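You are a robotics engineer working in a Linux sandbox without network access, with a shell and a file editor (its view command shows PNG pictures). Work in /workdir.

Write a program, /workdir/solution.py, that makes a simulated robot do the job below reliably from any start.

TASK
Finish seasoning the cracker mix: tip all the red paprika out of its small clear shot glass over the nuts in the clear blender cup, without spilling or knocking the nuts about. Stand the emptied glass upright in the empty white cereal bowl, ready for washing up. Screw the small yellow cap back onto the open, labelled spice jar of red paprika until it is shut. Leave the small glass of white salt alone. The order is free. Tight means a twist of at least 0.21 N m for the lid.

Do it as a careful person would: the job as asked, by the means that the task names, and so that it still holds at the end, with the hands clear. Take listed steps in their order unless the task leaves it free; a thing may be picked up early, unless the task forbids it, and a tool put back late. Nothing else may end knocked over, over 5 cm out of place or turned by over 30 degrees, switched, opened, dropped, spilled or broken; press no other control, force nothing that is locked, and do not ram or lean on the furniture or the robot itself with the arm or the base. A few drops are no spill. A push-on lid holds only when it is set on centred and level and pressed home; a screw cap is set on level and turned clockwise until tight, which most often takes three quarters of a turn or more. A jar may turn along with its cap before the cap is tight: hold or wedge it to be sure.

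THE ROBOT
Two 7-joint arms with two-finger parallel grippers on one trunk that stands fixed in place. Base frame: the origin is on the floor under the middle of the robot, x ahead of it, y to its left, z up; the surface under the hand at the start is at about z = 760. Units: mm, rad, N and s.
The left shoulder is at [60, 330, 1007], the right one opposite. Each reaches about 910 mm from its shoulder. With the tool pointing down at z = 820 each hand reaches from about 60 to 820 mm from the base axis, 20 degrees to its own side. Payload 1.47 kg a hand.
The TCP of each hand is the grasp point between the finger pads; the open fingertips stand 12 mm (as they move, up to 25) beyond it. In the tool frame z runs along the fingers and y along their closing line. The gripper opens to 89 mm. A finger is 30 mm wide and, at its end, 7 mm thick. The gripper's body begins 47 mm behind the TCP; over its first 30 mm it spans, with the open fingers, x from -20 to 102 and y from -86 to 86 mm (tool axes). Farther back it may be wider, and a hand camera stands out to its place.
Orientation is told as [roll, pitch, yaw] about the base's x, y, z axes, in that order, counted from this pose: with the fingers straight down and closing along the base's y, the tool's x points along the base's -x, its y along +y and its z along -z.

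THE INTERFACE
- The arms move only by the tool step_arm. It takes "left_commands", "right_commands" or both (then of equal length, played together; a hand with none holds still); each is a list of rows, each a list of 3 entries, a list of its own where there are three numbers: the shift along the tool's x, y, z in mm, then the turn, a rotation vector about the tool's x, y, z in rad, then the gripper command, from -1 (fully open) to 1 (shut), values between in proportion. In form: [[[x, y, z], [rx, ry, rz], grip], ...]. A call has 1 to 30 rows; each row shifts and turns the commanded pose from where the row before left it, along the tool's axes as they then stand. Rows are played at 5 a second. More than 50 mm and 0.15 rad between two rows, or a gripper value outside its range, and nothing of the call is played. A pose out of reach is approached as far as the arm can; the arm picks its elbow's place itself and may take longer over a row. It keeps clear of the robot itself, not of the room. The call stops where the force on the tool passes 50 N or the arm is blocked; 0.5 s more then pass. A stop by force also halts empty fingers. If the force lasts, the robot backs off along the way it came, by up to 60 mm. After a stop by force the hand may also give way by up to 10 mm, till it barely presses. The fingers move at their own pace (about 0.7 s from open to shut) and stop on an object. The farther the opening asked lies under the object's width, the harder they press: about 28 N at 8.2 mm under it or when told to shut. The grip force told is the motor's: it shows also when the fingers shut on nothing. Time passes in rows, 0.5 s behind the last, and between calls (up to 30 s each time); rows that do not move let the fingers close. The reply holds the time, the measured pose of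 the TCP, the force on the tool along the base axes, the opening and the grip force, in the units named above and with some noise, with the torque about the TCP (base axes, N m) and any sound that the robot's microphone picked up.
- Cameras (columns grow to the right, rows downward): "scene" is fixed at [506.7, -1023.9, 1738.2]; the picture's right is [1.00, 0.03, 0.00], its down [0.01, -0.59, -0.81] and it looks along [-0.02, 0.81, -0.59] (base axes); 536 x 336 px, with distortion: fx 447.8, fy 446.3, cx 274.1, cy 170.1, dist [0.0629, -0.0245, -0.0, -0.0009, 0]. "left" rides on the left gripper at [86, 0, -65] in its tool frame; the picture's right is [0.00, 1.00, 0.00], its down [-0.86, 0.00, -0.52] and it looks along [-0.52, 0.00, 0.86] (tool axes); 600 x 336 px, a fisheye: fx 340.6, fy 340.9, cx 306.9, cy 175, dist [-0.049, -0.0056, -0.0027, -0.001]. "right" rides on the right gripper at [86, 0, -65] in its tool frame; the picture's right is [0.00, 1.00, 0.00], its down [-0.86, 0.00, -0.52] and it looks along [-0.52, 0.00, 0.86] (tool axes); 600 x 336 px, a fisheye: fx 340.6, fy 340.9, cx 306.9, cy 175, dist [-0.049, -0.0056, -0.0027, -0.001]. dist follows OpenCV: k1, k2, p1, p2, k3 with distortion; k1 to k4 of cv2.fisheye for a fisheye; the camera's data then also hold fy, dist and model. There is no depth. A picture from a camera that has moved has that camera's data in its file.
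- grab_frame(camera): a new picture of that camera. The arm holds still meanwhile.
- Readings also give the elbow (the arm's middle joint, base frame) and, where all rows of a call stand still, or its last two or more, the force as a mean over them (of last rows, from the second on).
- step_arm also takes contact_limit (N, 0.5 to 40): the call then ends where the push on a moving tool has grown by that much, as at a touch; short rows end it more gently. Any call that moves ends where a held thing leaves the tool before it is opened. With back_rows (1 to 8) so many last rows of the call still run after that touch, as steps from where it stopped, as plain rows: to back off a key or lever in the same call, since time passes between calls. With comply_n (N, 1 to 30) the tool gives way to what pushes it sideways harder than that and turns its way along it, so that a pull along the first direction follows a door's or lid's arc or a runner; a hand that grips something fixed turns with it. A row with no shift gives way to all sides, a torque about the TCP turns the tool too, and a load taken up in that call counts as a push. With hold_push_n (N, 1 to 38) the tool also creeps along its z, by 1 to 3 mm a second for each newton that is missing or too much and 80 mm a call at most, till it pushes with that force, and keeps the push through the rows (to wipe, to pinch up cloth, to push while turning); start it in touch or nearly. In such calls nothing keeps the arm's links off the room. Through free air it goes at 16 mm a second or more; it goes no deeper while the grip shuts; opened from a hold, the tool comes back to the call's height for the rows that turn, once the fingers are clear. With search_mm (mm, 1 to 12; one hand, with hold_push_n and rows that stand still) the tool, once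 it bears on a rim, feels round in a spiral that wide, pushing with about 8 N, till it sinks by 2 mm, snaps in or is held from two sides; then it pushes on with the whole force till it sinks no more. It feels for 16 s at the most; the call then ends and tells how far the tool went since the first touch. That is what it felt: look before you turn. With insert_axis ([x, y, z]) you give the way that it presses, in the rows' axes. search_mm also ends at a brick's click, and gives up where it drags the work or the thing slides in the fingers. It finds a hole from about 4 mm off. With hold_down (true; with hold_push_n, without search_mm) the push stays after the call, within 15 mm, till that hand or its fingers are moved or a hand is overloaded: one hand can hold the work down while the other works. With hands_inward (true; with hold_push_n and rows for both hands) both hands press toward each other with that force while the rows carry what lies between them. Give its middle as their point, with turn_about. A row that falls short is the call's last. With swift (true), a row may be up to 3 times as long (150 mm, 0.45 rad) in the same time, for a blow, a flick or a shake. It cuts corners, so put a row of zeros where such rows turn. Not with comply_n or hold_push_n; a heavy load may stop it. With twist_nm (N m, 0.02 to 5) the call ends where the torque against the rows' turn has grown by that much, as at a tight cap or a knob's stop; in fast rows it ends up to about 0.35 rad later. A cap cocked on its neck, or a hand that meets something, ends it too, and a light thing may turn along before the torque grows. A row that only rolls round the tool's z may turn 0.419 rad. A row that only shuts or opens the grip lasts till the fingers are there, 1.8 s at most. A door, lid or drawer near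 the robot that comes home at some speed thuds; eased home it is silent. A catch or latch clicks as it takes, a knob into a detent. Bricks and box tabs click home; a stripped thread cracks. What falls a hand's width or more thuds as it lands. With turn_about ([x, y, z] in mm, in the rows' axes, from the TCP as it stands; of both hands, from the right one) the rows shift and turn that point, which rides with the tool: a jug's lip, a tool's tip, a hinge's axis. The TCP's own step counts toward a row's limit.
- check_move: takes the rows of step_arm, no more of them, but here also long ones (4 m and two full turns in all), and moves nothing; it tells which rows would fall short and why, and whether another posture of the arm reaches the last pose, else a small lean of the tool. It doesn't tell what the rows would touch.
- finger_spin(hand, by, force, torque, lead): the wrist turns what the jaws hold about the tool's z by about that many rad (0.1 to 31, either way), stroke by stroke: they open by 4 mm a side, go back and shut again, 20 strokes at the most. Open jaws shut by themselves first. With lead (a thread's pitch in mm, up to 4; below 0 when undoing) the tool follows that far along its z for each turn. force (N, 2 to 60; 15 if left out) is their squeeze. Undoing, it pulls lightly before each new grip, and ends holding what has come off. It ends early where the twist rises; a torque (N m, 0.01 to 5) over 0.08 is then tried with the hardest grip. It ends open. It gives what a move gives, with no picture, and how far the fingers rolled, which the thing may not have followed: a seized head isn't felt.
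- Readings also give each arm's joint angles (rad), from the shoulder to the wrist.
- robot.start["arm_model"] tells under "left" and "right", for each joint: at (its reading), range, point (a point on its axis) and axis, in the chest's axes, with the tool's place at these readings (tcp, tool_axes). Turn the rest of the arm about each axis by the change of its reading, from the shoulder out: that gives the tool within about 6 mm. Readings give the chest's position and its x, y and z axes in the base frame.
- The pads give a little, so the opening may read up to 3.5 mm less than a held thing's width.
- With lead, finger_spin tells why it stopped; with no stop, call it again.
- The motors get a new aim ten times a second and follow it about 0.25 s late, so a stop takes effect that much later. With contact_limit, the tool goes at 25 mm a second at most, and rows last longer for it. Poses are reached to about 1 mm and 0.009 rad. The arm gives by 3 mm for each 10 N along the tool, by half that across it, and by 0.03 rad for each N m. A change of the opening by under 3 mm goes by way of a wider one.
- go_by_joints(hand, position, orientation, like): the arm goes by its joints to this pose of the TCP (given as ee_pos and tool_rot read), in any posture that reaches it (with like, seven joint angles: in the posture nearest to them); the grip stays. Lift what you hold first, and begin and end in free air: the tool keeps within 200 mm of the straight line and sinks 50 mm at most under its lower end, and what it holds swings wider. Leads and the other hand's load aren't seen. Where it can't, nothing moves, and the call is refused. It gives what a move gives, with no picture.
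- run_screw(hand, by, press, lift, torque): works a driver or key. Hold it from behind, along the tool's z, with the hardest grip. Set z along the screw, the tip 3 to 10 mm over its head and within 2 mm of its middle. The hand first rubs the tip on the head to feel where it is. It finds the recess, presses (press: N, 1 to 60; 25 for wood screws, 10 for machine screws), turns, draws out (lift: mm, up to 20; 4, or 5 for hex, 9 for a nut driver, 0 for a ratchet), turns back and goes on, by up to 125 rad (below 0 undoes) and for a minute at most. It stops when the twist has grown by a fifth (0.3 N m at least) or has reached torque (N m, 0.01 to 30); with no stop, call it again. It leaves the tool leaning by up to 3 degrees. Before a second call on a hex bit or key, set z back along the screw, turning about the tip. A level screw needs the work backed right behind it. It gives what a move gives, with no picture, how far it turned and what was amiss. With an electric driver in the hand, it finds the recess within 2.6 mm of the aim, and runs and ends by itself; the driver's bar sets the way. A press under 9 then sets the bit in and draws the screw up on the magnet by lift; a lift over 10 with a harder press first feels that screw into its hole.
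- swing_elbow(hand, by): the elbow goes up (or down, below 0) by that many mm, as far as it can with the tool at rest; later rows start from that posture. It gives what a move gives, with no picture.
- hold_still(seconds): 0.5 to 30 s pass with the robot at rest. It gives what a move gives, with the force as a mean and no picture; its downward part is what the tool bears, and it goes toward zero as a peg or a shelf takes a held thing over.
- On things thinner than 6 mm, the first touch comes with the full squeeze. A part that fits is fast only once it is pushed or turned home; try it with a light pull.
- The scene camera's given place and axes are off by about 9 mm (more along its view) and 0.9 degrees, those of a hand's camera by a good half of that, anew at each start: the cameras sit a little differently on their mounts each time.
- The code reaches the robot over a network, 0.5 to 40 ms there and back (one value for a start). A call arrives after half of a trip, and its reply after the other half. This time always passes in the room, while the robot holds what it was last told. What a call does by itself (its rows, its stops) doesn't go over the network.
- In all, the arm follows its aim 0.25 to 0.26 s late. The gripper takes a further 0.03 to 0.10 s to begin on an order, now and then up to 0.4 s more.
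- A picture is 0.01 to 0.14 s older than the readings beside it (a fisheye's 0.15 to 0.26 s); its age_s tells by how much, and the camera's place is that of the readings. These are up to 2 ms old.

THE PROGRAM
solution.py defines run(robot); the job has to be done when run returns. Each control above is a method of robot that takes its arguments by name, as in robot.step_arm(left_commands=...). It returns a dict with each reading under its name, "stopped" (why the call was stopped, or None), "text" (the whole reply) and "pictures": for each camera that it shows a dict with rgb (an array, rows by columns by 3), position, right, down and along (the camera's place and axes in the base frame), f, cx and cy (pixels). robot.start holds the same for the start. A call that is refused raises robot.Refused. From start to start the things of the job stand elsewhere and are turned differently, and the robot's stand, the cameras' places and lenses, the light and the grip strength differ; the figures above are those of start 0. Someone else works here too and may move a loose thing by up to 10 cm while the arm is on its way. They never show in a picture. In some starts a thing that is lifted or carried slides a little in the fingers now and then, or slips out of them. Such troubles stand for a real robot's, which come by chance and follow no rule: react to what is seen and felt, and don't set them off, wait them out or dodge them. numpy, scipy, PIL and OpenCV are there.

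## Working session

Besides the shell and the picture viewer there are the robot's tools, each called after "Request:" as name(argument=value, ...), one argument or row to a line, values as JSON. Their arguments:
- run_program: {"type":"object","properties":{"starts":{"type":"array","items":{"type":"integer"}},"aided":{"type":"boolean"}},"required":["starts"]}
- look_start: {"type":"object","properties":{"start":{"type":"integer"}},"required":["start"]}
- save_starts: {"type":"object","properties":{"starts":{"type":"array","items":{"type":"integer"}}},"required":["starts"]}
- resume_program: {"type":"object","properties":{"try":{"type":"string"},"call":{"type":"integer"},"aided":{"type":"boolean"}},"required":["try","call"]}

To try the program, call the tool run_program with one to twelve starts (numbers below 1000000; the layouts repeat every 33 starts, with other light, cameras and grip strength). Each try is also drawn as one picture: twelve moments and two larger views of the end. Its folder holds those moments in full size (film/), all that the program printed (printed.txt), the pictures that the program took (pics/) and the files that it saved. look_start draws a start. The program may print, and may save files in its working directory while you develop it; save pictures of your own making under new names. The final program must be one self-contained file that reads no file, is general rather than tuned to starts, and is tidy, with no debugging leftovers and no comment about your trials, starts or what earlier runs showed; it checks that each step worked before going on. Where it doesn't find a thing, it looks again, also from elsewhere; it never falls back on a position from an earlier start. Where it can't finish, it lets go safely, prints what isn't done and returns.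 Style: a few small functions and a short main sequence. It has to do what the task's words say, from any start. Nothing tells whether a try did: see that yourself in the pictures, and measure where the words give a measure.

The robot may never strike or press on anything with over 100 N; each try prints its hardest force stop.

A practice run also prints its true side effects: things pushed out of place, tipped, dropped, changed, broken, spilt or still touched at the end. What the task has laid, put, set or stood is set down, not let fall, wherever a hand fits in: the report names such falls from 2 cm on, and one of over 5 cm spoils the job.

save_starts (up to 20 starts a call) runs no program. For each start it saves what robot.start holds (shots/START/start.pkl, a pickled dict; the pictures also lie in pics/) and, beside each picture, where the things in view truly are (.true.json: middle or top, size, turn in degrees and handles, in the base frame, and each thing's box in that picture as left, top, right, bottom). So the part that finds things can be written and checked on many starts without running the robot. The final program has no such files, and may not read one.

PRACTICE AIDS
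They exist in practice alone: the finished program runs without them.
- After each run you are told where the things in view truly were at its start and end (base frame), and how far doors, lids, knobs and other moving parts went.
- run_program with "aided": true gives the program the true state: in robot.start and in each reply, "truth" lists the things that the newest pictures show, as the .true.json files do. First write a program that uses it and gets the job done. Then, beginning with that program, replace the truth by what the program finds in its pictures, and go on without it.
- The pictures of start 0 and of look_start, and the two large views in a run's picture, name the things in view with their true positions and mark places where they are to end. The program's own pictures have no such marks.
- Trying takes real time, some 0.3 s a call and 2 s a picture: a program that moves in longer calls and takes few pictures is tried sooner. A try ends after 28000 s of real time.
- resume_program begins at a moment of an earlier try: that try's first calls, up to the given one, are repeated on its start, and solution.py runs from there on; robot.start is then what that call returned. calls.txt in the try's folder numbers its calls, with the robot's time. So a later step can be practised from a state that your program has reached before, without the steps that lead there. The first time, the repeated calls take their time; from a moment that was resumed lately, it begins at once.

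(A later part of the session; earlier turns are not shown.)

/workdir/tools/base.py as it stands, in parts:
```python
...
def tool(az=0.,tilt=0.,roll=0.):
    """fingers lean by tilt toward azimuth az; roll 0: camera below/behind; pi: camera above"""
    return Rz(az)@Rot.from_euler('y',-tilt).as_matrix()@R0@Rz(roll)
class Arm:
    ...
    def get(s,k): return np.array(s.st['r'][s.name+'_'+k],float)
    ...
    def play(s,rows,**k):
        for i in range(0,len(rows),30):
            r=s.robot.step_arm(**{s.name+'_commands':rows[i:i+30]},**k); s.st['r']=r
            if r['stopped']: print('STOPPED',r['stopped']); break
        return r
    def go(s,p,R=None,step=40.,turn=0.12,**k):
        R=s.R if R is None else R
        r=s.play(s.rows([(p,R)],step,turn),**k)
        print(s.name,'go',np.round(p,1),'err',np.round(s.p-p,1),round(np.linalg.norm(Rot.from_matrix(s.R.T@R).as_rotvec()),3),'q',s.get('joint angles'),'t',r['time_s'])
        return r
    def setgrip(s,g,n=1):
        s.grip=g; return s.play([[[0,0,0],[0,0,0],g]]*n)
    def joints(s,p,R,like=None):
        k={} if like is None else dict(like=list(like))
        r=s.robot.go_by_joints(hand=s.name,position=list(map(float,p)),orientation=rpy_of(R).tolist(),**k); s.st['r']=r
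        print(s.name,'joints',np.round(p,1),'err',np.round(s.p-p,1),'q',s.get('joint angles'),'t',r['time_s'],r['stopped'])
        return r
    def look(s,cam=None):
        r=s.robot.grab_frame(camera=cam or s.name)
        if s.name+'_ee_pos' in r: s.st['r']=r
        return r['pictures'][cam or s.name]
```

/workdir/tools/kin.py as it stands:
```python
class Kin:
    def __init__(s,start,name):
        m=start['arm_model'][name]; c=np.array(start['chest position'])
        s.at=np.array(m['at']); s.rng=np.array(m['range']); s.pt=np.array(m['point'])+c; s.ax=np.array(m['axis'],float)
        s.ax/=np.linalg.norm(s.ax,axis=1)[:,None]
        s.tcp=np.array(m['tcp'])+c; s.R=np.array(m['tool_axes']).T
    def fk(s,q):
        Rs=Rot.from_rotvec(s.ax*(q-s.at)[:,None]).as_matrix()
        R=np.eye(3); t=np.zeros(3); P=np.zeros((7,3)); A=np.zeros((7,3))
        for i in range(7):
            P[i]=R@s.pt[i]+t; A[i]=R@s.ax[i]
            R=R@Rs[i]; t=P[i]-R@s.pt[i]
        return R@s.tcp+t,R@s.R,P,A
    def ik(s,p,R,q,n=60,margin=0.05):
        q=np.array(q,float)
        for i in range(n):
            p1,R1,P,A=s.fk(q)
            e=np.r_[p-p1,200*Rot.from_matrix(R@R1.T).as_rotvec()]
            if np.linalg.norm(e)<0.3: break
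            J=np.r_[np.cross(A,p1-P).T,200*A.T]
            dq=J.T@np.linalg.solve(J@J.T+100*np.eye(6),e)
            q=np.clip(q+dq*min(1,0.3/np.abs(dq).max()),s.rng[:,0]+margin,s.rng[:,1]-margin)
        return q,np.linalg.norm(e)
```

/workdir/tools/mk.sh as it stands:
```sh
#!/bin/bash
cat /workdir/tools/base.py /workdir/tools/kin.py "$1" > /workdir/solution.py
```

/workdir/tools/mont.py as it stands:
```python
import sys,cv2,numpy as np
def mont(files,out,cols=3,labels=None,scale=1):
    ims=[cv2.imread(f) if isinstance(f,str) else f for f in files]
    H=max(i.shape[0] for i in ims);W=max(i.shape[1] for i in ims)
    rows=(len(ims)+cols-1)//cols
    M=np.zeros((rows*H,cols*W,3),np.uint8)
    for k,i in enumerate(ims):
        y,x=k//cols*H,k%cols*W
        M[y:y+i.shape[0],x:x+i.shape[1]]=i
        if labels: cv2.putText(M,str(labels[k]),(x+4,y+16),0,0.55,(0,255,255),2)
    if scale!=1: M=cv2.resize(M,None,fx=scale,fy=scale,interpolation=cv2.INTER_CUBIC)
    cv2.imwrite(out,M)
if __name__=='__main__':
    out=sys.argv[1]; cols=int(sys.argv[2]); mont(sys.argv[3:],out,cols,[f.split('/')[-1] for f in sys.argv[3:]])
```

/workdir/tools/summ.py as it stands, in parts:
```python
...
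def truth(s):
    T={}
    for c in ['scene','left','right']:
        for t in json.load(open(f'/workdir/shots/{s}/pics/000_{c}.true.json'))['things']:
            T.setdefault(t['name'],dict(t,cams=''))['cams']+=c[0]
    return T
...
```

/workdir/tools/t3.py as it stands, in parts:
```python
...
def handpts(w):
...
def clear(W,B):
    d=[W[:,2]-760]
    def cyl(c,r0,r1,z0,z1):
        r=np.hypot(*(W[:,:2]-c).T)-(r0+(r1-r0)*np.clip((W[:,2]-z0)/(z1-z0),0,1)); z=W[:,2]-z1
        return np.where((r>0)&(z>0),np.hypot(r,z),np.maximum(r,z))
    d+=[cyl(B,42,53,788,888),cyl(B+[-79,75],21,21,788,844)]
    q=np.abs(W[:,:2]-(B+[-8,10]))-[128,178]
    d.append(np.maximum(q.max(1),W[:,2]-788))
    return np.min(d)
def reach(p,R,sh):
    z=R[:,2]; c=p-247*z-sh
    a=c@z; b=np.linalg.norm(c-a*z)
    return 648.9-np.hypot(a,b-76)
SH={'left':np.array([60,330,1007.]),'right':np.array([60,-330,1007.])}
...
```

```bash
cd /workdir; sed -i 's/(B+\[-8,10\]))-\[128,178\]/(B+[-7,10]))-[124,177]/' tools/t3.py; cat > tools/t6.py <<'E'
exec(open('/workdir/tools/t3.py').read().split("if __name__")[0])
H=handpts(58)
for s in (0,2,6,8,12,16,20,25,27):
    T=truth(s); g=np.array(T['paprika glass']['centre']); B=np.array(T['blender cup']['centre'][:2])
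    out=f'{s} {g} {(g[:2]-B)}'
    for n in SH:
        o=[]
        for al in (20,30,35,40,45,50,55,60):
            best=(-999,)
            for az in range(-90,91,3):
                R=tool(np.radians(az),np.radians(al),np.pi)
                p=g+[0,0,28-7]-5*np.array([np.cos(np.radians(az)),np.sin(np.radians(az)),0])
                r=reach(p,R,SH[n])
                if min(r+5,30)<=best[0]: continue
                c=min(clear(p+H@R.T-k*R[:,2],B) for k in (0,30))
                sc=min(r+5,c)
                if sc>best[0]: best=(sc,az,r,c)
            o.append(f'{al}:{best[1]:3d} r{best[2]:3.0f} c{best[3]:3.0f}')
        print(out,n[0],'|'.join(o))
E
python3 tools/t6.py
```

```text
0 [894. 123. 788.] [146.  22.] l 20:-15 r-50 c  3|30:-15 r-16 c -7|35:-33 r-10 c -5|40:-36 r -1 c -4|45:-48 r -7 c -3|50:-51 r -5 c -1|55:-51 r  1 c -0|60:-51 r  5 c  1
0 [894. 123. 788.] [146.  22.] r 20: 30 r-139 c -0|30: 30 r-106 c -9|35: 30 r-92 c-14|40: 30 r-81 c-16|45: 30 r-71 c-22|50: 30 r-64 c-31|55: 30 r-59 c-37|60: 30 r-57 c-43
2 [791.  97. 816.] [93. 46.] l 20: 24 r 18 c -1|30:-81 r  4 c  6|35:-81 r 10 c 10|40:-84 r  7 c 11|45:-84 r 10 c 11|50:-84 r 12 c 11|55:-84 r 14 c 11|60:-84 r 14 c 12
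2 [791.  97. 816.] [93. 46.] r 20: 30 r-38 c -2|30:  3 r-17 c-14|35: -6 r-16 c-18|40: 78 r-26 c-22|45: 78 r-19 c-22|50:-24 r-29 c-25|55: 72 r  7 c-28|60: 72 r 11 c-29
6 [848.  86. 788.] [150.  35.] l 20:-18 r-15 c  7|30:-33 r 13 c  4|35:-33 r 27 c  5|40:-42 r 30 c  3|45:-45 r 36 c  3|50:-48 r 39 c  3|55:-51 r 40 c  3|60:-54 r 39 c  3
6 [848.  86. 788.] [150.  35.] r 20: 27 r-81 c  3|30: 27 r-48 c-10|35: 27 r-34 c-16|40: 33 r-23 c-15|45: 48 r-22 c-15|50: 51 r-17 c-10|55: 54 r-14 c -6|60: 54 r-10 c -8
8 [895. -47. 788.] [147. -98.] l 20:-24 r-106 c  2|30:-24 r-73 c  4|35:-24 r-59 c -4|40:-24 r-48 c-12|45:-24 r-38 c-20|50:-21 r-31 c-26|55: -9 r-30 c-25|60: -6 r-28 c-20
8 [895. -47. 788.] [147. -98.] r 20: 18 r-72 c  5|30: 18 r-39 c  5|35: 18 r-25 c  5|40: 18 r-13 c  6|45: 18 r -4 c  7|50: 18 r  3 c  8|55:  9 r  6 c 10|60:  9 r  8 c  8
12 [797.  73. 788.] [149. -28.] l 20: 15 r 14 c  7|30: 33 r 13 c  2|35: 36 r 15 c  3|40: 45 r -1 c  1|45: 45 r  2 c  0|50: 48 r -5 c  3|55: 48 r -4 c  3|60: 48 r -4 c  3
12 [797.  73. 788.] [149. -28.] r 20: 30 r-30 c  2|30: 33 r  3 c  2|35: 36 r 16 c  3|40: 45 r 23 c  1|45: 48 r 30 c  1|50: 48 r 37 c  3|55: 48 r 42 c  3|60: 48 r 46 c  3
16 [897. -48. 788.] [149. -99.] l 20:-24 r-109 c  4|30:-24 r-76 c  5|35:-24 r-62 c -4|40:-24 r-50 c-10|45:-24 r-40 c-20|50:-24 r-33 c-27|55:-21 r-29 c-27|60: -9 r-29 c-25
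16 [897. -48. 788.] [149. -99.] r 20: 18 r-73 c  7|30: 18 r-40 c  5|35: 18 r-27 c  6|40: 18 r-15 c  8|45: 18 r -5 c  9|50: 18 r  1 c  8|55: 12 r  5 c 10|60:  6 r  6 c  8
20 [848. -14. 788.] [ 150. -115.] l 20:-24 r-50 c  5|30:-24 r-17 c  5|35:-24 r -3 c  4|40: -9 r  4 c  8|45:  0 r  6 c 11|50:  3 r 10 c 13|55:  3 r 16 c 12|60:  0 r 23 c  8
20 [848. -14. 788.] [ 150. -115.] r 20: 21 r-39 c  6|30: 21 r -6 c  5|35: 12 r  6 c 11|40:  0 r  9 c 16|45:  3 r 21 c 14|50:  3 r 29 c 13|55:  3 r 34 c 12|60:  0 r 35 c  8
25 [793.  88. 788.] [145. -13.] l 20: 21 r 17 c  2|30: 39 r 13 c -1|35: 42 r 13 c -3|40: 51 r -6 c -4|45:-63 r 60 c -5|50:-63 r 66 c -4|55:-63 r 70 c -3|60:-63 r 74 c -3
25 [793.  88. 788.] [145. -13.] r 20: 30 r-34 c -1|30: 39 r -3 c -1|35: 42 r 10 c -3|40: 54 r 12 c -3|45: 54 r 21 c -2|50: 54 r 29 c -2|55: 57 r 31 c -1|60: 57 r 35 c -0
27 [848.  17. 788.] [150. -84.] l 20:-21 r-38 c  6|30:-24 r -5 c -0|35: -6 r  4 c  3|40:  9 r  1 c  3|45: 12 r  5 c  8|50: 15 r  7 c  8|55: 15 r 13 c  9|60: 15 r 17 c  8
27 [848.  17. 788.] [150. -84.] r 20: 24 r-51 c  5|30: 24 r-18 c  5|35: 24 r -4 c  5|40: 15 r  6 c 10|45: 15 r 15 c  9|50: 15 r 22 c  8|55: 15 r 26 c  9|60: 15 r 28 c  8
```

```bash
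cd /workdir; sed -i 's/28-7\]-5\*/28+2]-7*/; s/handpts(58)/handpts(56)/' tools/t6.py; python3 tools/t6.py
```

```text
0 [894. 123. 788.] [146.  22.] l 20:-15 r-48 c  4|30:-15 r-14 c -6|35:-33 r -8 c -5|40:-45 r -9 c -5|45:-48 r -5 c -3|50:-51 r -2 c  0|55:-54 r -3 c  4|60:-54 r  2 c  5
0 [894. 123. 788.] [146.  22.] r 20: 30 r-138 c  2|30: 30 r-104 c -7|35: 30 r-90 c-12|40: 30 r-78 c-15|45: 30 r-68 c-17|50: 30 r-61 c-25|55: 30 r-56 c-33|60: 30 r-54 c-39
2 [791.  97. 816.] [93. 46.] l 20: 24 r 19 c  4|30:-81 r  4 c  8|35:-81 r 10 c 11|40:-84 r  7 c 12|45:-84 r 10 c 12|50:-84 r 13 c 12|55:-84 r 14 c 12|60:-84 r 15 c 12
2 [791.  97. 816.] [93. 46.] r 20: 30 r-36 c  4|30: 18 r -4 c -5|35: 24 r 12 c-13|40: 57 r 10 c-16|45: 81 r-25 c-18|50: 78 r-11 c-21|55:-24 r-24 c-25|60: 75 r  6 c-26
6 [848.  86. 788.] [150.  35.] l 20:-18 r-13 c  8|30:-33 r 15 c  5|35:-42 r 22 c  4|40:-45 r 29 c  4|45:-48 r 35 c  5|50:-48 r 42 c  6|55:-48 r 48 c  8|60:-48 r 52 c  8
6 [848.  86. 788.] [150.  35.] r 20: 27 r-79 c  4|30: 27 r-46 c -8|35: 27 r-32 c-14|40: 33 r-21 c-15|45: 48 r-19 c-13|50: 51 r-14 c-10|55: 54 r-11 c -8|60: 57 r-11 c -9
8 [895. -47. 788.] [147. -98.] l 20:-24 r-105 c  4|30:-24 r-71 c  6|35:-24 r-57 c -2|40:-24 r-45 c -8|45:-24 r-35 c-17|50:-21 r-28 c-23|55:-18 r-24 c-20|60: -6 r-25 c-21
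8 [895. -47. 788.] [147. -98.] r 20: 18 r-70 c  5|30: 18 r-37 c  9|35: 18 r-23 c  8|40: 18 r-11 c 10|45: 18 r -1 c 12|50: 18 r  6 c 12|55:  9 r  9 c 14|60: 12 r 12 c 14
12 [797.  73. 788.] [149. -28.] l 20: 15 r 15 c  9|30:-78 r  2 c  4|35:-81 r  1 c  3|40:-84 r -2 c  3|45:-84 r  2 c  4|50:-84 r  4 c  4|55:-84 r  5 c  5|60:-84 r  6 c  5
12 [797.  73. 788.] [149. -28.] r 20: 30 r-28 c  4|30: 36 r  4 c  4|35: 48 r 11 c  3|40: 51 r 20 c  3|45: 51 r 30 c  4|50: 51 r 37 c  4|55: 51 r 43 c  6|60: 51 r 47 c  7
16 [897. -48. 788.] [149. -99.] l 20:-24 r-107 c  4|30:-24 r-73 c  8|35:-24 r-59 c -2|40:-24 r-47 c -6|45:-24 r-37 c-16|50:-24 r-30 c-24|55:-18 r-26 c-19|60: -6 r-27 c-20
16 [897. -48. 788.] [149. -99.] r 20: 18 r-72 c  7|30: 18 r-38 c  9|35: 18 r-24 c 10|40: 18 r-12 c 12|45: 18 r -3 c 12|50: 18 r  5 c 12|55: 12 r  9 c 15|60: 12 r 11 c 15
20 [848. -14. 788.] [ 150. -115.] l 20:-24 r-48 c  5|30:-24 r-15 c  9|35:-24 r -1 c  7|40: -9 r  7 c 11|45:  0 r  9 c 13|50:  3 r 13 c 17|55:  3 r 19 c 16|60:  3 r 23 c 17
20 [848. -14. 788.] [ 150. -115.] r 20: 21 r-37 c  7|30: 21 r -4 c  9|35: 12 r  8 c 13|40:  3 r 14 c 18|45:  3 r 24 c 17|50:  3 r 32 c 17|55:  3 r 37 c 16|60:  3 r 41 c 17
25 [793.  88. 788.] [145. -13.] l 20:-72 r  1 c  4|30:-81 r  2 c  4|35:-84 r  1 c  3|40:-84 r  4 c  3|45:-84 r  7 c  4|50:-87 r -0 c  4|55:-87 r -0 c  5|60:-84 r 10 c  5
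25 [793.  88. 788.] [145. -13.] r 20: 30 r-32 c  4|30: 42 r -2 c  1|35: 60 r -4 c  3|40: 60 r  7 c  3|45: 60 r 17 c  4|50: 60 r 24 c  4|55: 60 r 30 c  5|60: 60 r 34 c  5
27 [848.  17. 788.] [150. -84.] l 20:-21 r-36 c  7|30:-24 r -3 c  2|35:  0 r  2 c  6|40:  9 r  3 c  5|45: 12 r  7 c  8|50: 15 r 10 c 12|55: 18 r  9 c 11|60: 21 r  7 c 11
27 [848.  17. 788.] [150. -84.] r 20: 24 r-49 c  5|30: 24 r-16 c  9|35: 24 r -2 c  8|40: 15 r  8 c 13|45: 15 r 18 c 12|50: 15 r 25 c 12|55: 21 r 31 c 12|60: 21 r 33 c 11
```

```bash
cd /workdir; cat > exp/e5.py <<'E'
def tr(r,names=('lid','spice jar')):
    for t in r.get('truth',[]):
        if t['name'] in names or 'lid' in t['name']: print('    T',{k:v for k,v in t.items() if k!='box'})
def show(a,tag):
    r=a.st['r']; print(tag,a.p,a.get('tool_rot'),'F',a.get('force'),'T',a.get('torque'),'w',a.get('grip_width'),a.get('finger_force'),'stop',r['stopped'])
    extra=[l for l in r['text'].split('\n') if not l.startswith(('left_','right_','chest','time_s','left joints','right joints'))]
    if extra: print('    ',extra)
def G(w): return 1-2*w/89
def run(robot):
    st={'r':robot.start}; L=Arm(robot,'left',st); Rr=Arm(robot,'right',st)
    T={t['name']:t for t in robot.start['truth']}
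    j=np.array(T['spice jar']['centre']); c=np.array(T['lid']['centre'])
    Rr.go([300,-350,1100],tool())
    L.grip=G(62)
    L.go([c[0],c[1],900],tool(0,0,-1)); L.go([c[0],c[1],788],step=20); L.go([c[0],c[1],788]); show(L,'at cap'); L.look()
    L.setgrip(1); show(L,'grip')
    L.go([c[0],c[1],910],step=25); show(L,'lift'); tr(st['r']); L.look()
    L.go([j[0],j[1],910],step=25); L.go([j[0],j[1],895]); L.go([j[0],j[1],895]); show(L,'over');tr(st['r']); L.look()
    L.play([[[0,0,1.5],[0,0,0],1]]*25,contact_limit=4); show(L,'touch'); tr(st['r']); L.look()
    for i in range(7):
        L.play([[[0,0,0],[0,0,0.1],1]]*8,hold_push_n=5,twist_nm=0.3); show(L,'turn'); tr(st['r'])
        if st['r']['stopped']: break
        if i==1:
            L.setgrip(G(50)); L.play([[[0,0,0],[0,0,-0.4],G(50)]]*8); L.setgrip(1); show(L,'regrip')
    st['r']=robot.finger_spin(hand='left',by=6,force=15,torque=0.3,lead=3); show(L,'spin'); tr(st['r'])
    L.grip=G(60); L.go(L.p+[0,0,60]); L.look()
E
tools/mk.sh exp/e5.py
```

```text
(no output)
```

Request:
run_program(
  starts=[6],
  aided=true,
)

```text
start 6: the program ran to its end; ended at 67 s after 27 calls; force stops 0; side effects: none; picture: runs/008_start6/film.png
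truly, at the start (base frame, mm): paprika glass middle [848.0, 86.0, 788.0], turned 138.0 degrees; blender cup middle [698.0, 51.0, 838.0], turned -90.0 degrees; bowl top [336.0, -184.0, 768.0], turned -30.0 degrees; spice jar middle [409.0, 233.0, 810.0], turned 47.0 degrees; cereal bowl middle [336.0, -184.0, 794.0], turned -30.0 degrees; lid middle [470.0, -30.0, 769.0], turned -90.0 degrees
truly, at the end (base frame, mm): paprika glass middle [848.0, 86.0, 788.0], turned 138.0 degrees; blender cup middle [698.0, 51.0, 838.0], turned -90.0 degrees; bowl top [336.0, -184.0, 768.0], turned -30.0 degrees; spice jar middle [404.0, 234.0, 810.0], turned -125.0 degrees; lid middle [404.0, 234.0, 856.0], turned -43.0 degrees; salt glass middle [619.0, 126.0, 816.0], turned -90.0 degrees; macadamia nut middle [674.0, 69.0, 865.0], turned 160.0 degrees; macadamia nut middle [668.0, 53.0, 867.0], turned 6.0 degrees; macadamia nut middle [686.0, 83.0, 861.0], turned 24.0 degrees; macadamia nut middle [703.0, 86.0, 864.0], turned 174.0 degrees; macadamia nut middle [670.0, 29.0, 861.0], turned 117.0 degrees; macadamia nut middle [691.0, 56.0, 860.0], turned 30.0 degrees; macadamia nut middle [682.0, 39.0, 859.0], turned 166.0 degrees; blender beater middle [610.0, 470.0, 788.0], turned to -0.0 degrees (shut 0.0, open 360.0); black blender lid middle [610.0, 470.0, 783.0], turned -70.0 degrees; cereal bowl middle [336.0, -184.0, 794.0], turned -30.0 degrees
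truly, parts that move: blender beater turns from 0 (shut) to 360 (open) degrees: -0 at the start, -0 to -0 on the way, -0 at the end
2 0.01] w 38.4 24.8 stop None
    T {'name': 'spice jar', 'centre': [407.0, 233.0, 810.0], 'size': [43.0, 43.0, 100.0], 'yaw': -79.0, 'tilt': 0, 'foot_top_z': [760.0, 860.0]}
    T {'name': 'lid', 'centre': [407.0, 233.0, 856.0], 'size': [39.0, 39.0, 18.0], 'yaw': 40.0, 'tilt': 0, 'foot_top_z': [847.0, 865.0]}
    T {'name': 'black blender lid', 'centre': [610.0, 470.0, 783.0], 'size': [109.0, 109.0, 46.0], 'yaw': -70.0, 'tilt': 0, 'foot_top_z': [760.0, 806.0]}
turn [409.2 232.2 872. ] [ 0.    -0.004 -0.597] F [-1.7 -0.7  6.8] T [0.   0.15 0.03] w 38.4 24.4 stop None
    T {'name': 'spice jar', 'centre': [407.0, 234.0, 810.0], 'size': [43.0, 43.0, 100.0], 'yaw': -100.0, 'tilt': 0, 'foot_top_z': [760.0, 860.0]}
    T {'name': 'lid', 'centre': [407.0, 234.0, 856.0], 'size': [39.0, 39.0, 18.0], 'yaw': -6.0, 'tilt': 0, 'foot_top_z': [847.0, 865.0]}
    T {'name': 'black blender lid', 'centre': [610.0, 470.0, 783.0], 'size': [109.0, 109.0, 46.0], 'yaw': -70.0, 'tilt': 0, 'foot_top_z': [760.0, 806.0]}
turn [408.5 231.8 871.9] [ 0.007  0.002 -1.215] F [0.6 0.  6.3] T [-0.07  0.   -0.01] w 38.4 25.1 stop None
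     ['left hand out of reach, approached as far as the arm can: row 7 (row 7: joint 2, 7 at its end (1 is at the shoulder); short by 0.0 mm and 0.087 rad)']
    T {'name': 'spice jar', 'centre': [408.0, 234.0, 810.0], 'size': [43.0, 43.0, 100.0], 'yaw': -124.0, 'tilt': 0, 'foot_top_z': [760.0, 860.0]}
    T {'name': 'lid', 'centre': [408.0, 234.0, 856.0], 'size': [39.0, 39.0, 18.0], 'yaw': -42.0, 'tilt': 0, 'foot_top_z': [847.0, 865.0]}
    T {'name': 'black blender lid', 'centre': [610.0, 470.0, 783.0], 'size': [109.0, 109.0, 46.0], 'yaw': -70.0, 'tilt': 0, 'foot_top_z': [760.0, 806.0]}
spin [406.5 229.9 872.6] [-0.002 -0.002 -1.23 ] F [0.2 0.  0.6] T [ 0.   -0.01  0.02] w 38.4 24.5 stop the arm has no room for the strokes
     ['fingers rolled: 0.035', 'strokes: 5', 'stopped: the arm has no room for the strokes']
    T {'name': 'spice jar', 'centre': [406.0, 233.0, 810.0], 'size': [43.0, 43.0, 100.0], 'yaw': -125.0, 'tilt': 0, 'foot_top_z': [760.0, 860.0]}
    T {'name': 'lid', 'centre': [405.0, 233.0, 856.0], 'size': [39.0, 39.0, 18.0], 'yaw': -43.0, 'tilt': 0, 'foot_top_z': [847.0, 865.0]}
    T {'name': 'black blender lid', 'centre': [610.0, 470.0, 783.0], 'size': [109.0, 109.0, 46.0], 'yaw': -70.0, 'tilt': 0, 'foot_top_z': [760.0, 806.0]}
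left go [406.5 229.9 932.6] err [-1.5  0.4 -0.4] 0.003 q [ 2.138 -1.794 -0.963  2.334 -1.297  2.159 -3.032] t 67.2
```

```bash
cd /workdir; d=runs/008_start6; grep -v blender $d/printed.txt | sed "s/'size': [^]]*\], //; s/'name': //" | cut -c1-200 | head -50; python3 tools/mont.py view/a.png 3 $(ls $d/pics/*.png | grep -v 000_ | head -6)
```

```text
right go [ 300 -350 1100] err [-1.9  0.   1.1] 0.002 q [ 0.798 -0.965 -0.454  2.283 -0.375  1.759 -2.688] t 2.1
left go [470. -30. 900.] err [-1.9  0.3  0. ] 0.007 q [ 1.129  0.34  -0.454  1.84   0.175  1.002 -1.532] t 4.8
left go [470. -30. 788.] err [1.1 1.2 0.5] 0.003 q [ 1.054  0.524 -0.365  1.92   0.265  0.744 -1.6  ] t 6.5
left go [470. -30. 788.] err [ 0.5 -1.2 -0.9] 0.0 q [ 1.056  0.529 -0.361  1.915  0.267  0.744 -1.597] t 7.2
at cap [470.5 -31.2 787.1] [0.    0.    1.004] F [ 0.2  0.1 -0.5] T [0.   0.04 0.05] w 62.0 0.1 stop None
grip [470.7 -31.3 787.9] [-0.002  0.     1.004] F [ 0.6  0.7 -0.2] T [-0.01 -0.03 -0.01] w 38.6 24.9 stop None
left go [470. -30. 910.] err [-1.3  0.9 -1. ] 0.003 q [ 1.11   0.326 -0.435  1.827  0.159  1.023 -1.525] t 9.9
lift [468.7 -29.1 909. ] [ 0.    -0.002  1.004] F [-0.1 -0.6 -0.9] T [ 0.01 -0.04 -0.01] w 38.6 25.1 stop None
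    T {'spice jar', 'centre': [409.0, 233.0, 810.0], 'yaw': 47.0, 'tilt': 0, 'foot_top_z': [760.0, 860.0]}
    T {'lid', 'centre': [469.0, -29.0, 890.0], 'yaw': -91.0, 'tilt': 0, 'foot_top_z': [881.0, 899.0]}
left go [409. 233. 910.] err [ 2.6 -2.2  1.4] 0.004 q [ 0.93  -0.344 -0.63   2.489 -0.246  0.953 -1.663] t 12.8
left go [409. 233. 895.] err [-1.   1.1  0.8] 0.004 q [ 0.925 -0.333 -0.641  2.531 -0.251  0.899 -1.672] t 13.5
left go [409. 233. 895.] err [ 1.2 -0.3  0. ] 0.003 q [ 0.929 -0.323 -0.644  2.525 -0.246  0.892 -1.674] t 14.2
over [410.2 232.7 895. ] [0.    0.    1.001] F [0.7 0.5 0.1] T [-0.03  0.    0.02] w 38.6 25.1 stop None
    T {'spice jar', 'centre': [409.0, 233.0, 810.0], 'yaw': 47.0, 'tilt': 0, 'foot_top_z': [760.0, 860.0]}
    T {'lid', 'centre': [410.0, 233.0, 876.0], 'yaw': -91.0, 'tilt': 0, 'foot_top_z': [867.0, 885.0]}
STOPPED stopped in row 14 (left hand): the force on the tool changed by as much as was asked; the commanded pose now lies on the row's line, as far along as the tool got
touch [409.3 232.9 876.1] [0.    0.002 1.001] F [-0.2 -0.1  0.3] T [ 0.03  0.03 -0.01] w 38.6 24.5 stop stopped in row 14 (left hand): the force on the tool changed by as much as was asked; the comman
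     ["stopped in row 14 (left hand): the force on the tool changed by as much as was asked; the commanded pose now lies on the row's line, as far along as the tool got"]
    T {'spice jar', 'centre': [409.0, 233.0, 810.0], 'yaw': 47.0, 'tilt': 0, 'foot_top_z': [760.0, 860.0]}
    T {'lid', 'centre': [409.0, 233.0, 858.0], 'yaw': -91.0, 'tilt': 0, 'foot_top_z': [848.0, 867.0]}
turn [410.  232.7 876. ] [-0.004 -0.005  0.199] F [ 0.3 -1.3  2.1] T [-0.11 -0.04  0.03] w 38.6 24.9 stop None
    T {'spice jar', 'centre': [411.0, 232.0, 810.0], 'yaw': 14.0, 'tilt': 0, 'foot_top_z': [760.0, 860.0]}
    T {'lid', 'centre': [410.0, 233.0, 857.0], 'yaw': -137.0, 'tilt': 0, 'foot_top_z': [848.0, 866.0]}
turn [410.1 232.2 875.7] [-0.002 -0.003 -0.601] F [ 0.7 -1.4  7.6] T [-0.08 -0.04  0.02] w 38.6 25.1 stop None
    T {'spice jar', 'centre': [411.0, 232.0, 810.0], 'yaw': -8.0, 'tilt': 0, 'foot_top_z': [760.0, 860.0]}
    T {'lid', 'centre': [410.0, 232.0, 857.0], 'yaw': 177.0, 'tilt': 0, 'foot_top_z': [848.0, 866.0]}
regrip [408.6 233.2 873.4] [ 2.000e-03 -2.000e-03  2.601e+00] F [0.  0.3 0.5] T [0.   0.01 0.02] w 38.4 25.0 stop None
turn [409.9 232.5 873. ] [-0.002  0.003  1.799] F [-0.9  0.   4.7] T [0.   0.05 0.03] w 38.4 25.2 stop None
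    T {'spice jar', 'centre': [410.0, 230.0, 810.0], 'yaw': -33.0, 'tilt': 0, 'foot_top_z': [760.0, 860.0]}
    T {'lid', 'centre': [410.0, 230.0, 857.0], 'yaw': 131.0, 'tilt': 0, 'foot_top_z': [848.0, 866.0]}
turn [409.5 233.4 872.8] [0.    0.    1.002] F [-0.5  1.6  5.6] T [0.11 0.09 0.06] w 38.4 24.6 stop None
    T {'spice jar', 'centre': [408.0, 231.0, 810.0], 'yaw': -56.0, 'tilt': 0, 'foot_top_z': [760.0, 860.0]}
    T {'lid', 'centre': [408.0, 231.0, 857.0], 'yaw': 86.0, 'tilt': 0, 'foot_top_z': [848.0, 866.0]}
turn [409.5 233.1 872.5] [-0.002 -0.002  0.204] F [-0.4  0.   4. ] T [0.01 0.02 0.01] w 38.4 24.8 stop None
    T {'spice jar', 'centre': [407.0, 233.0, 810.0], 'yaw': -79.0, 'tilt': 0, 'foot_top_z': [760.0, 860.0]}
    T {'lid', 'centre': [407.0, 233.0, 856.0], 'yaw': 40.0, 'tilt': 0, 'foot_top_z': [847.0, 865.0]}
turn [409.2 232.2 872. ] [ 0.    -0.004 -0.597] F [-1.7 -0.7  6.8] T [0.   0.15 0.03] w 38.4 24.4 stop None
    T {'spice jar', 'centre': [407.0, 234.0, 810.0], 'yaw': -100.0, 'tilt': 0, 'foot_top_z': [760.0, 860.0]}
    T {'lid', 'centre': [407.0, 234.0, 856.0], 'yaw': -6.0, 'tilt': 0, 'foot_top_z': [847.0, 865.0]}
turn [408.5 231.8 871.9] [ 0.007  0.002 -1.215] F [0.6 0.  6.3] T [-0.07  0.   -0.01] w 38.4 25.1 stop None
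     ['left hand out of reach, approached as far as the arm can: row 7 (row 7: joint 2, 7 at its end (1 is at the shoulder); short by 0.0 mm and 0.087 rad)']
    T {'spice jar', 'centre': [408.0, 234.0, 810.0], 'yaw': -124.0, 'tilt': 0, 'foot_top_z': [760.0, 860.0]}
    T {'lid', 'centre': [408.0, 234.0, 856.0], 'yaw': -42.0, 'tilt': 0, 'foot_top_z': [847.0, 865.0]}
spin [406.5 229.9 872.6] [-0.002 -0.002 -1.23 ] F [0.2 0.  0.6] T [ 0.   -0.01  0.02] w 38.4 24.5 stop the arm has no room for the strokes
     ['fingers rolled: 0.035', 'strokes: 5', 'stopped: the arm has no room for the strokes']
    T {'spice jar', 'centre': [406.0, 233.0, 810.0], 'yaw': -125.0, 'tilt': 0, 'foot_top_z': [760.0, 860.0]}
    T {'lid', 'centre': [405.0, 233.0, 856.0], 'yaw': -43.0, 'tilt': 0, 'foot_top_z': [847.0, 865.0]}
left go [406.5 229.9 932.6] err [-1.5  0.4 -0.4] 0.003 q [ 2.138 -1.794 -0.963  2.334 -1.297  2.159 -3.032] t 67.2
```

View /workdir/view/a.png

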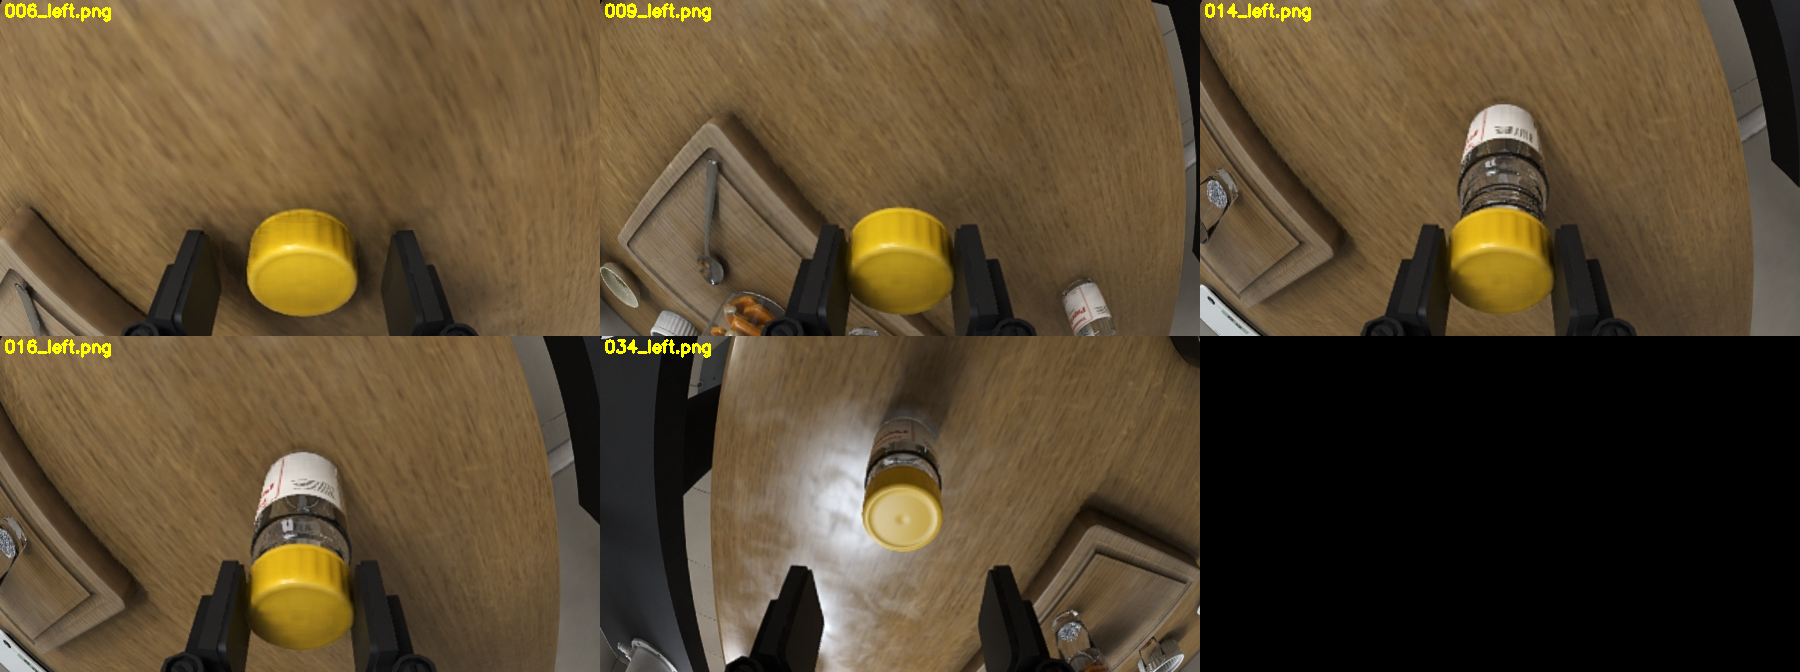

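```bash
cd /workdir; cat > exp/util.py <<'E'
def tr(r,names=('lid','spice jar')):
    print('    T',[(t['name'][:5],t['centre'],t['yaw'],t['tilt']) for t in r.get('truth',[]) if t['name'] in names])
def show(a,tag):
    r=a.st['r']; print(tag,a.p,a.get('tool_rot'),'F',a.get('force'),'T',a.get('torque'),'w',a.get('grip_width'),a.get('finger_force'))
    extra=[l[:200] for l in r['text'].split('\n') if not l.startswith(('left_','right_','chest','time_s','left joints','right joints'))]
    if extra: print('    ',extra)
def G(w): return 1-2*w/89
def posture(K,p,R,seeds=40):
    rs=np.random.RandomState(0); best=None
    for i in range(seeds):
        q0=np.array([rs.uniform(-1.5,1.5),rs.uniform(-.5,1),rs.uniform(-.5,.5),rs.uniform(.5,2.5),rs.uniform(-2,2),rs.uniform(-1,2),rs.uniform(-2.5,2.5)])
        q,e=K.ik(np.array(p,float),R,q0)
        if e>1: continue
        el=K.fk(q)[2][3]
        cost=abs(q[2])+.3*abs(q[4])+3*np.maximum(0,.6-np.minimum(q-K.rng[:,0],K.rng[:,1]-q)).sum()-el[2]/300
        if best is None or cost<best[0]: best=(cost,q)
    return best[1]
E
cat > tools/mk.sh <<'E'
#!/bin/bash
cat /workdir/tools/base.py /workdir/tools/kin.py /workdir/exp/util.py "$1" > /workdir/solution.py
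E
cat > exp/e6.py <<'E'
def run(robot):
    st={'r':robot.start}; L=Arm(robot,'left',st); Rr=Arm(robot,'right',st)
    KL,KR=Kin(robot.start,'left'),Kin(robot.start,'right')
    T={t['name']:t for t in robot.start['truth']}
    j=np.array(T['spice jar']['centre']); c=np.array(T['lid']['centre'])
    az=-np.pi/2; f=np.array([np.cos(az),np.sin(az),0])
    RH=tool(az,np.radians(80),np.pi); pH=np.array([j[0],j[1],812])-12*f
    L.go([350,350,1100]); L.setgrip(G(65))
    pre=pH-60*f+[0,0,120]; q=posture(KL,pre,RH); print(q.round(2))
    L.joints(pre,RH,q); L.look()
    L.go(pH-60*f,RH,step=25); L.go(pH-60*f,RH); L.look()
    L.go(pH,RH,step=15);L.go(pH,RH); L.look(); tr(st['r'])
    L.setgrip(1); show(L,'hold'); tr(st['r']); L.look()
    RC=tool(np.pi/2+.5,0,0)
    Rr.setgrip(G(62))
    q=posture(KR,[c[0],c[1],950],RC); Rr.joints([c[0],c[1],950],RC,q)
    Rr.go([c[0],c[1],787],RC,step=20); Rr.go([c[0],c[1],787],RC)
    Rr.setgrip(1); show(Rr,'grip')
    Rr.go([c[0],c[1],910],RC,step=25); 
    j=[t for t in st['r']['truth'] if t['name']=='spice jar'][0]['centre']
    Rr.go([j[0],j[1]-80,910],RC,step=25); Rr.look()
    Rr.go([j[0],j[1],895],RC,step=15); Rr.go([j[0],j[1],895],RC); show(Rr,'over');tr(st['r']); Rr.look(); L.look()
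    Rr.play([[[0,0,1.5],[0,0,0],1]]*25,contact_limit=4); show(Rr,'touch'); tr(st['r']); L.look(); Rr.look('scene')
    for s in (1,-1):
        print(robot.check_move(right_commands=[[[0,0,0],[0,0,.1*s],1]]*25)['text'][:400])
    for i in range(10):
        Rr.play([[[0,0,0],[0,0,0.1],1]]*10,hold_push_n=5,twist_nm=0.15); show(Rr,'turn'); show(L,'   L'); tr(st['r'])
        if st['r']['stopped']: break
        Rr.setgrip(G(50)); Rr.play([[[0,0,0],[0,0,-0.25],G(50)]]*4); Rr.setgrip(1); show(Rr,'regrip')
    L.look()
    for i in range(12):
        Rr.play([[[0,0,0],[0,0,0.03],1]]); show(Rr,'more'); show(L,'   L'); tr(st['r'])
    Rr.setgrip(G(55)); Rr.go(Rr.p+[0,0,60]); L.look()
E
tools/mk.sh exp/e6.py
```

```text
(no output)
```

Request:
run_program(
  starts=[6],
  aided=true,
)

```text
start 6: the program ran to its end; ended at 69 s after 62 calls; force stops 0; side effects: spice jar is still touched; picture: runs/009_start6/film.png
truly, at the start (base frame, mm): paprika glass middle [848.0, 86.0, 788.0], turned 138.0 degrees; blender cup middle [698.0, 51.0, 838.0], turned -90.0 degrees; bowl top [336.0, -184.0, 768.0], turned -30.0 degrees; spice jar middle [409.0, 233.0, 810.0], turned 47.0 degrees; cereal bowl middle [336.0, -184.0, 794.0], turned -30.0 degrees; lid middle [470.0, -30.0, 769.0], turned -90.0 degrees
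truly, at the end (base frame, mm): paprika glass middle [848.0, 86.0, 788.0], turned 138.0 degrees; blender cup middle [698.0, 51.0, 838.0], turned -90.0 degrees; bowl top [336.0, -184.0, 768.0], turned -30.0 degrees; spice jar middle [410.0, 233.0, 810.0], turned 46.0 degrees; lid middle [410.0, 234.0, 855.0], turned 3.0 degrees; salt glass middle [619.0, 126.0, 816.0], turned -90.0 degrees; blender beater middle [610.0, 470.0, 788.0], turned to -0.0 degrees (shut 0.0, open 360.0); black blender lid middle [610.0, 470.0, 783.0], turned -70.0 degrees; macadamia nut middle [674.0, 69.0, 865.0], turned 160.0 degrees; macadamia nut middle [686.0, 83.0, 861.0], turned 24.0 degrees; macadamia nut middle [668.0, 53.0, 867.0], turned 6.0 degrees; macadamia nut middle [703.0, 86.0, 864.0], turned 174.0 degrees; macadamia nut middle [670.0, 29.0, 861.0], turned 117.0 degrees; macadamia nut middle [691.0, 56.0, 860.0], turned 30.0 degrees; macadamia nut middle [682.0, 39.0, 859.0], turned 166.0 degrees; bamboo chopping board middle [694.0, 59.0, 774.0], turned -90.0 degrees
truly, parts that move: blender beater turns from 0 (shut) to 360 (open) degrees: -0 at the start, -0 to -0 on the way, -0 at the end
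0, 810.0], 46.0, 0), ('lid', [410.0, 234.0, 855.0], 15.0, 0)]
more [410. 234. 869.] [ 0.    -0.002  1.558] F [-0.9  0.3  0.6] T [ 0.02 -0.03  0.3 ] w 38.7 25.2
   L [410.2 246.1 811.8] [-0.005  1.396  1.55 ] F [ 0.8  0.1 -0.4] T [ 0.02  0.09 -0.28] w 41.8 24.5
    T [('spice', [410.0, 233.0, 810.0], 46.0, 0), ('lid', [410.0, 233.0, 855.0], 14.0, 0)]
more [410.2 233.9 869. ] [ 0.002 -0.002  1.529] F [-1.5  0.4  0. ] T [-0.02  0.    0.31] w 38.7 25.0
   L [410.2 245.9 812. ] [0.002 1.396 1.557] F [ 1.6 -0.9  0.2] T [ 0.14  0.08 -0.27] w 41.8 24.6
    T [('spice', [410.0, 233.0, 810.0], 46.0, 0), ('lid', [410.0, 233.0, 855.0], 12.0, 0)]
more [410.1 233.9 868.9] [ 0.002 -0.002  1.504] F [-1.4  0.5  0. ] T [ 0.02 -0.05  0.39] w 38.7 24.6
   L [410.1 245.9 812. ] [-0.004  1.396  1.552] F [ 1.2 -0.2 -0.1] T [ 0.02  0.07 -0.31] w 41.8 24.5
    T [('spice', [410.0, 233.0, 810.0], 46.0, 0), ('lid', [410.0, 233.0, 855.0], 10.0, 0)]
more [409.9 234.  868.9] [ 0.    -0.002  1.469] F [-1.6 -1.2 -0.1] T [-0.02 -0.02  0.33] w 38.7 24.9
   L [410. 246. 812.] [-0.007  1.396  1.545] F [ 0.2 -1.2  0.6] T [ 0.07  0.03 -0.37] w 41.8 24.5
    T [('spice', [410.0, 233.0, 810.0], 46.0, 0), ('lid', [410.0, 233.0, 855.0], 9.0, 0)]
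more [409.8 234.1 868.9] [-0.002  0.     1.442] F [-0.1 -0.8  0.3] T [-0.01  0.03  0.35] w 38.7 24.6
   L [409.9 246.  812. ] [-0.009  1.396  1.543] F [-0.1  0.5  0.3] T [ 0.08  0.02 -0.37] w 41.8 24.1
    T [('spice', [410.0, 233.0, 810.0], 46.0, 0), ('lid', [410.0, 234.0, 855.0], 7.0, 0)]
more [409.8 234.1 868.9] [-0.002  0.     1.416] F [-0.2 -1.2  0.3] T [-0.04  0.    0.4 ] w 38.7 25.4
   L [409.9 246.  812. ] [-0.009  1.396  1.543] F [ 0.2 -0.5  1.3] T [ 0.01  0.02 -0.41] w 41.8 24.4
    T [('spice', [410.0, 233.0, 810.0], 46.0, 0), ('lid', [410.0, 234.0, 855.0], 5.0, 0)]
more [409.8 234.2 868.9] [-0.002  0.     1.378] F [ 0.4  0.2 -0.3] T [0.01 0.   0.4 ] w 38.7 24.7
   L [409.9 246.  812. ] [-0.009  1.396  1.543] F [ 0.8 -0.9  0.5] T [ 0.05  0.01 -0.39] w 41.8 25.0
    T [('spice', [410.0, 233.0, 810.0], 45.0, 0), ('lid', [410.0, 234.0, 855.0], 3.0, 0)]
more [410.3 234.7 868.8] [-0.002  0.002  1.354] F [-0.4 -1.7  1.4] T [-0.02  0.03  0.38] w 38.7 24.4
   L [410.1 246.4 812.1] [-0.006  1.398  1.548] F [0.9 0.6 1.2] T [-0.04  0.06 -0.35] w 41.8 24.5
    T [('spice', [410.0, 234.0, 810.0], 45.0, 1), ('lid', [410.0, 234.0, 855.0], 2.0, 1)]
right go [410.3 234.7 928.8] err [ 1.  -1.5 -0.3] 0.0 q [ 1.051  0.745 -0.063  1.082  0.04   1.316  2.798] t 68.7
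```

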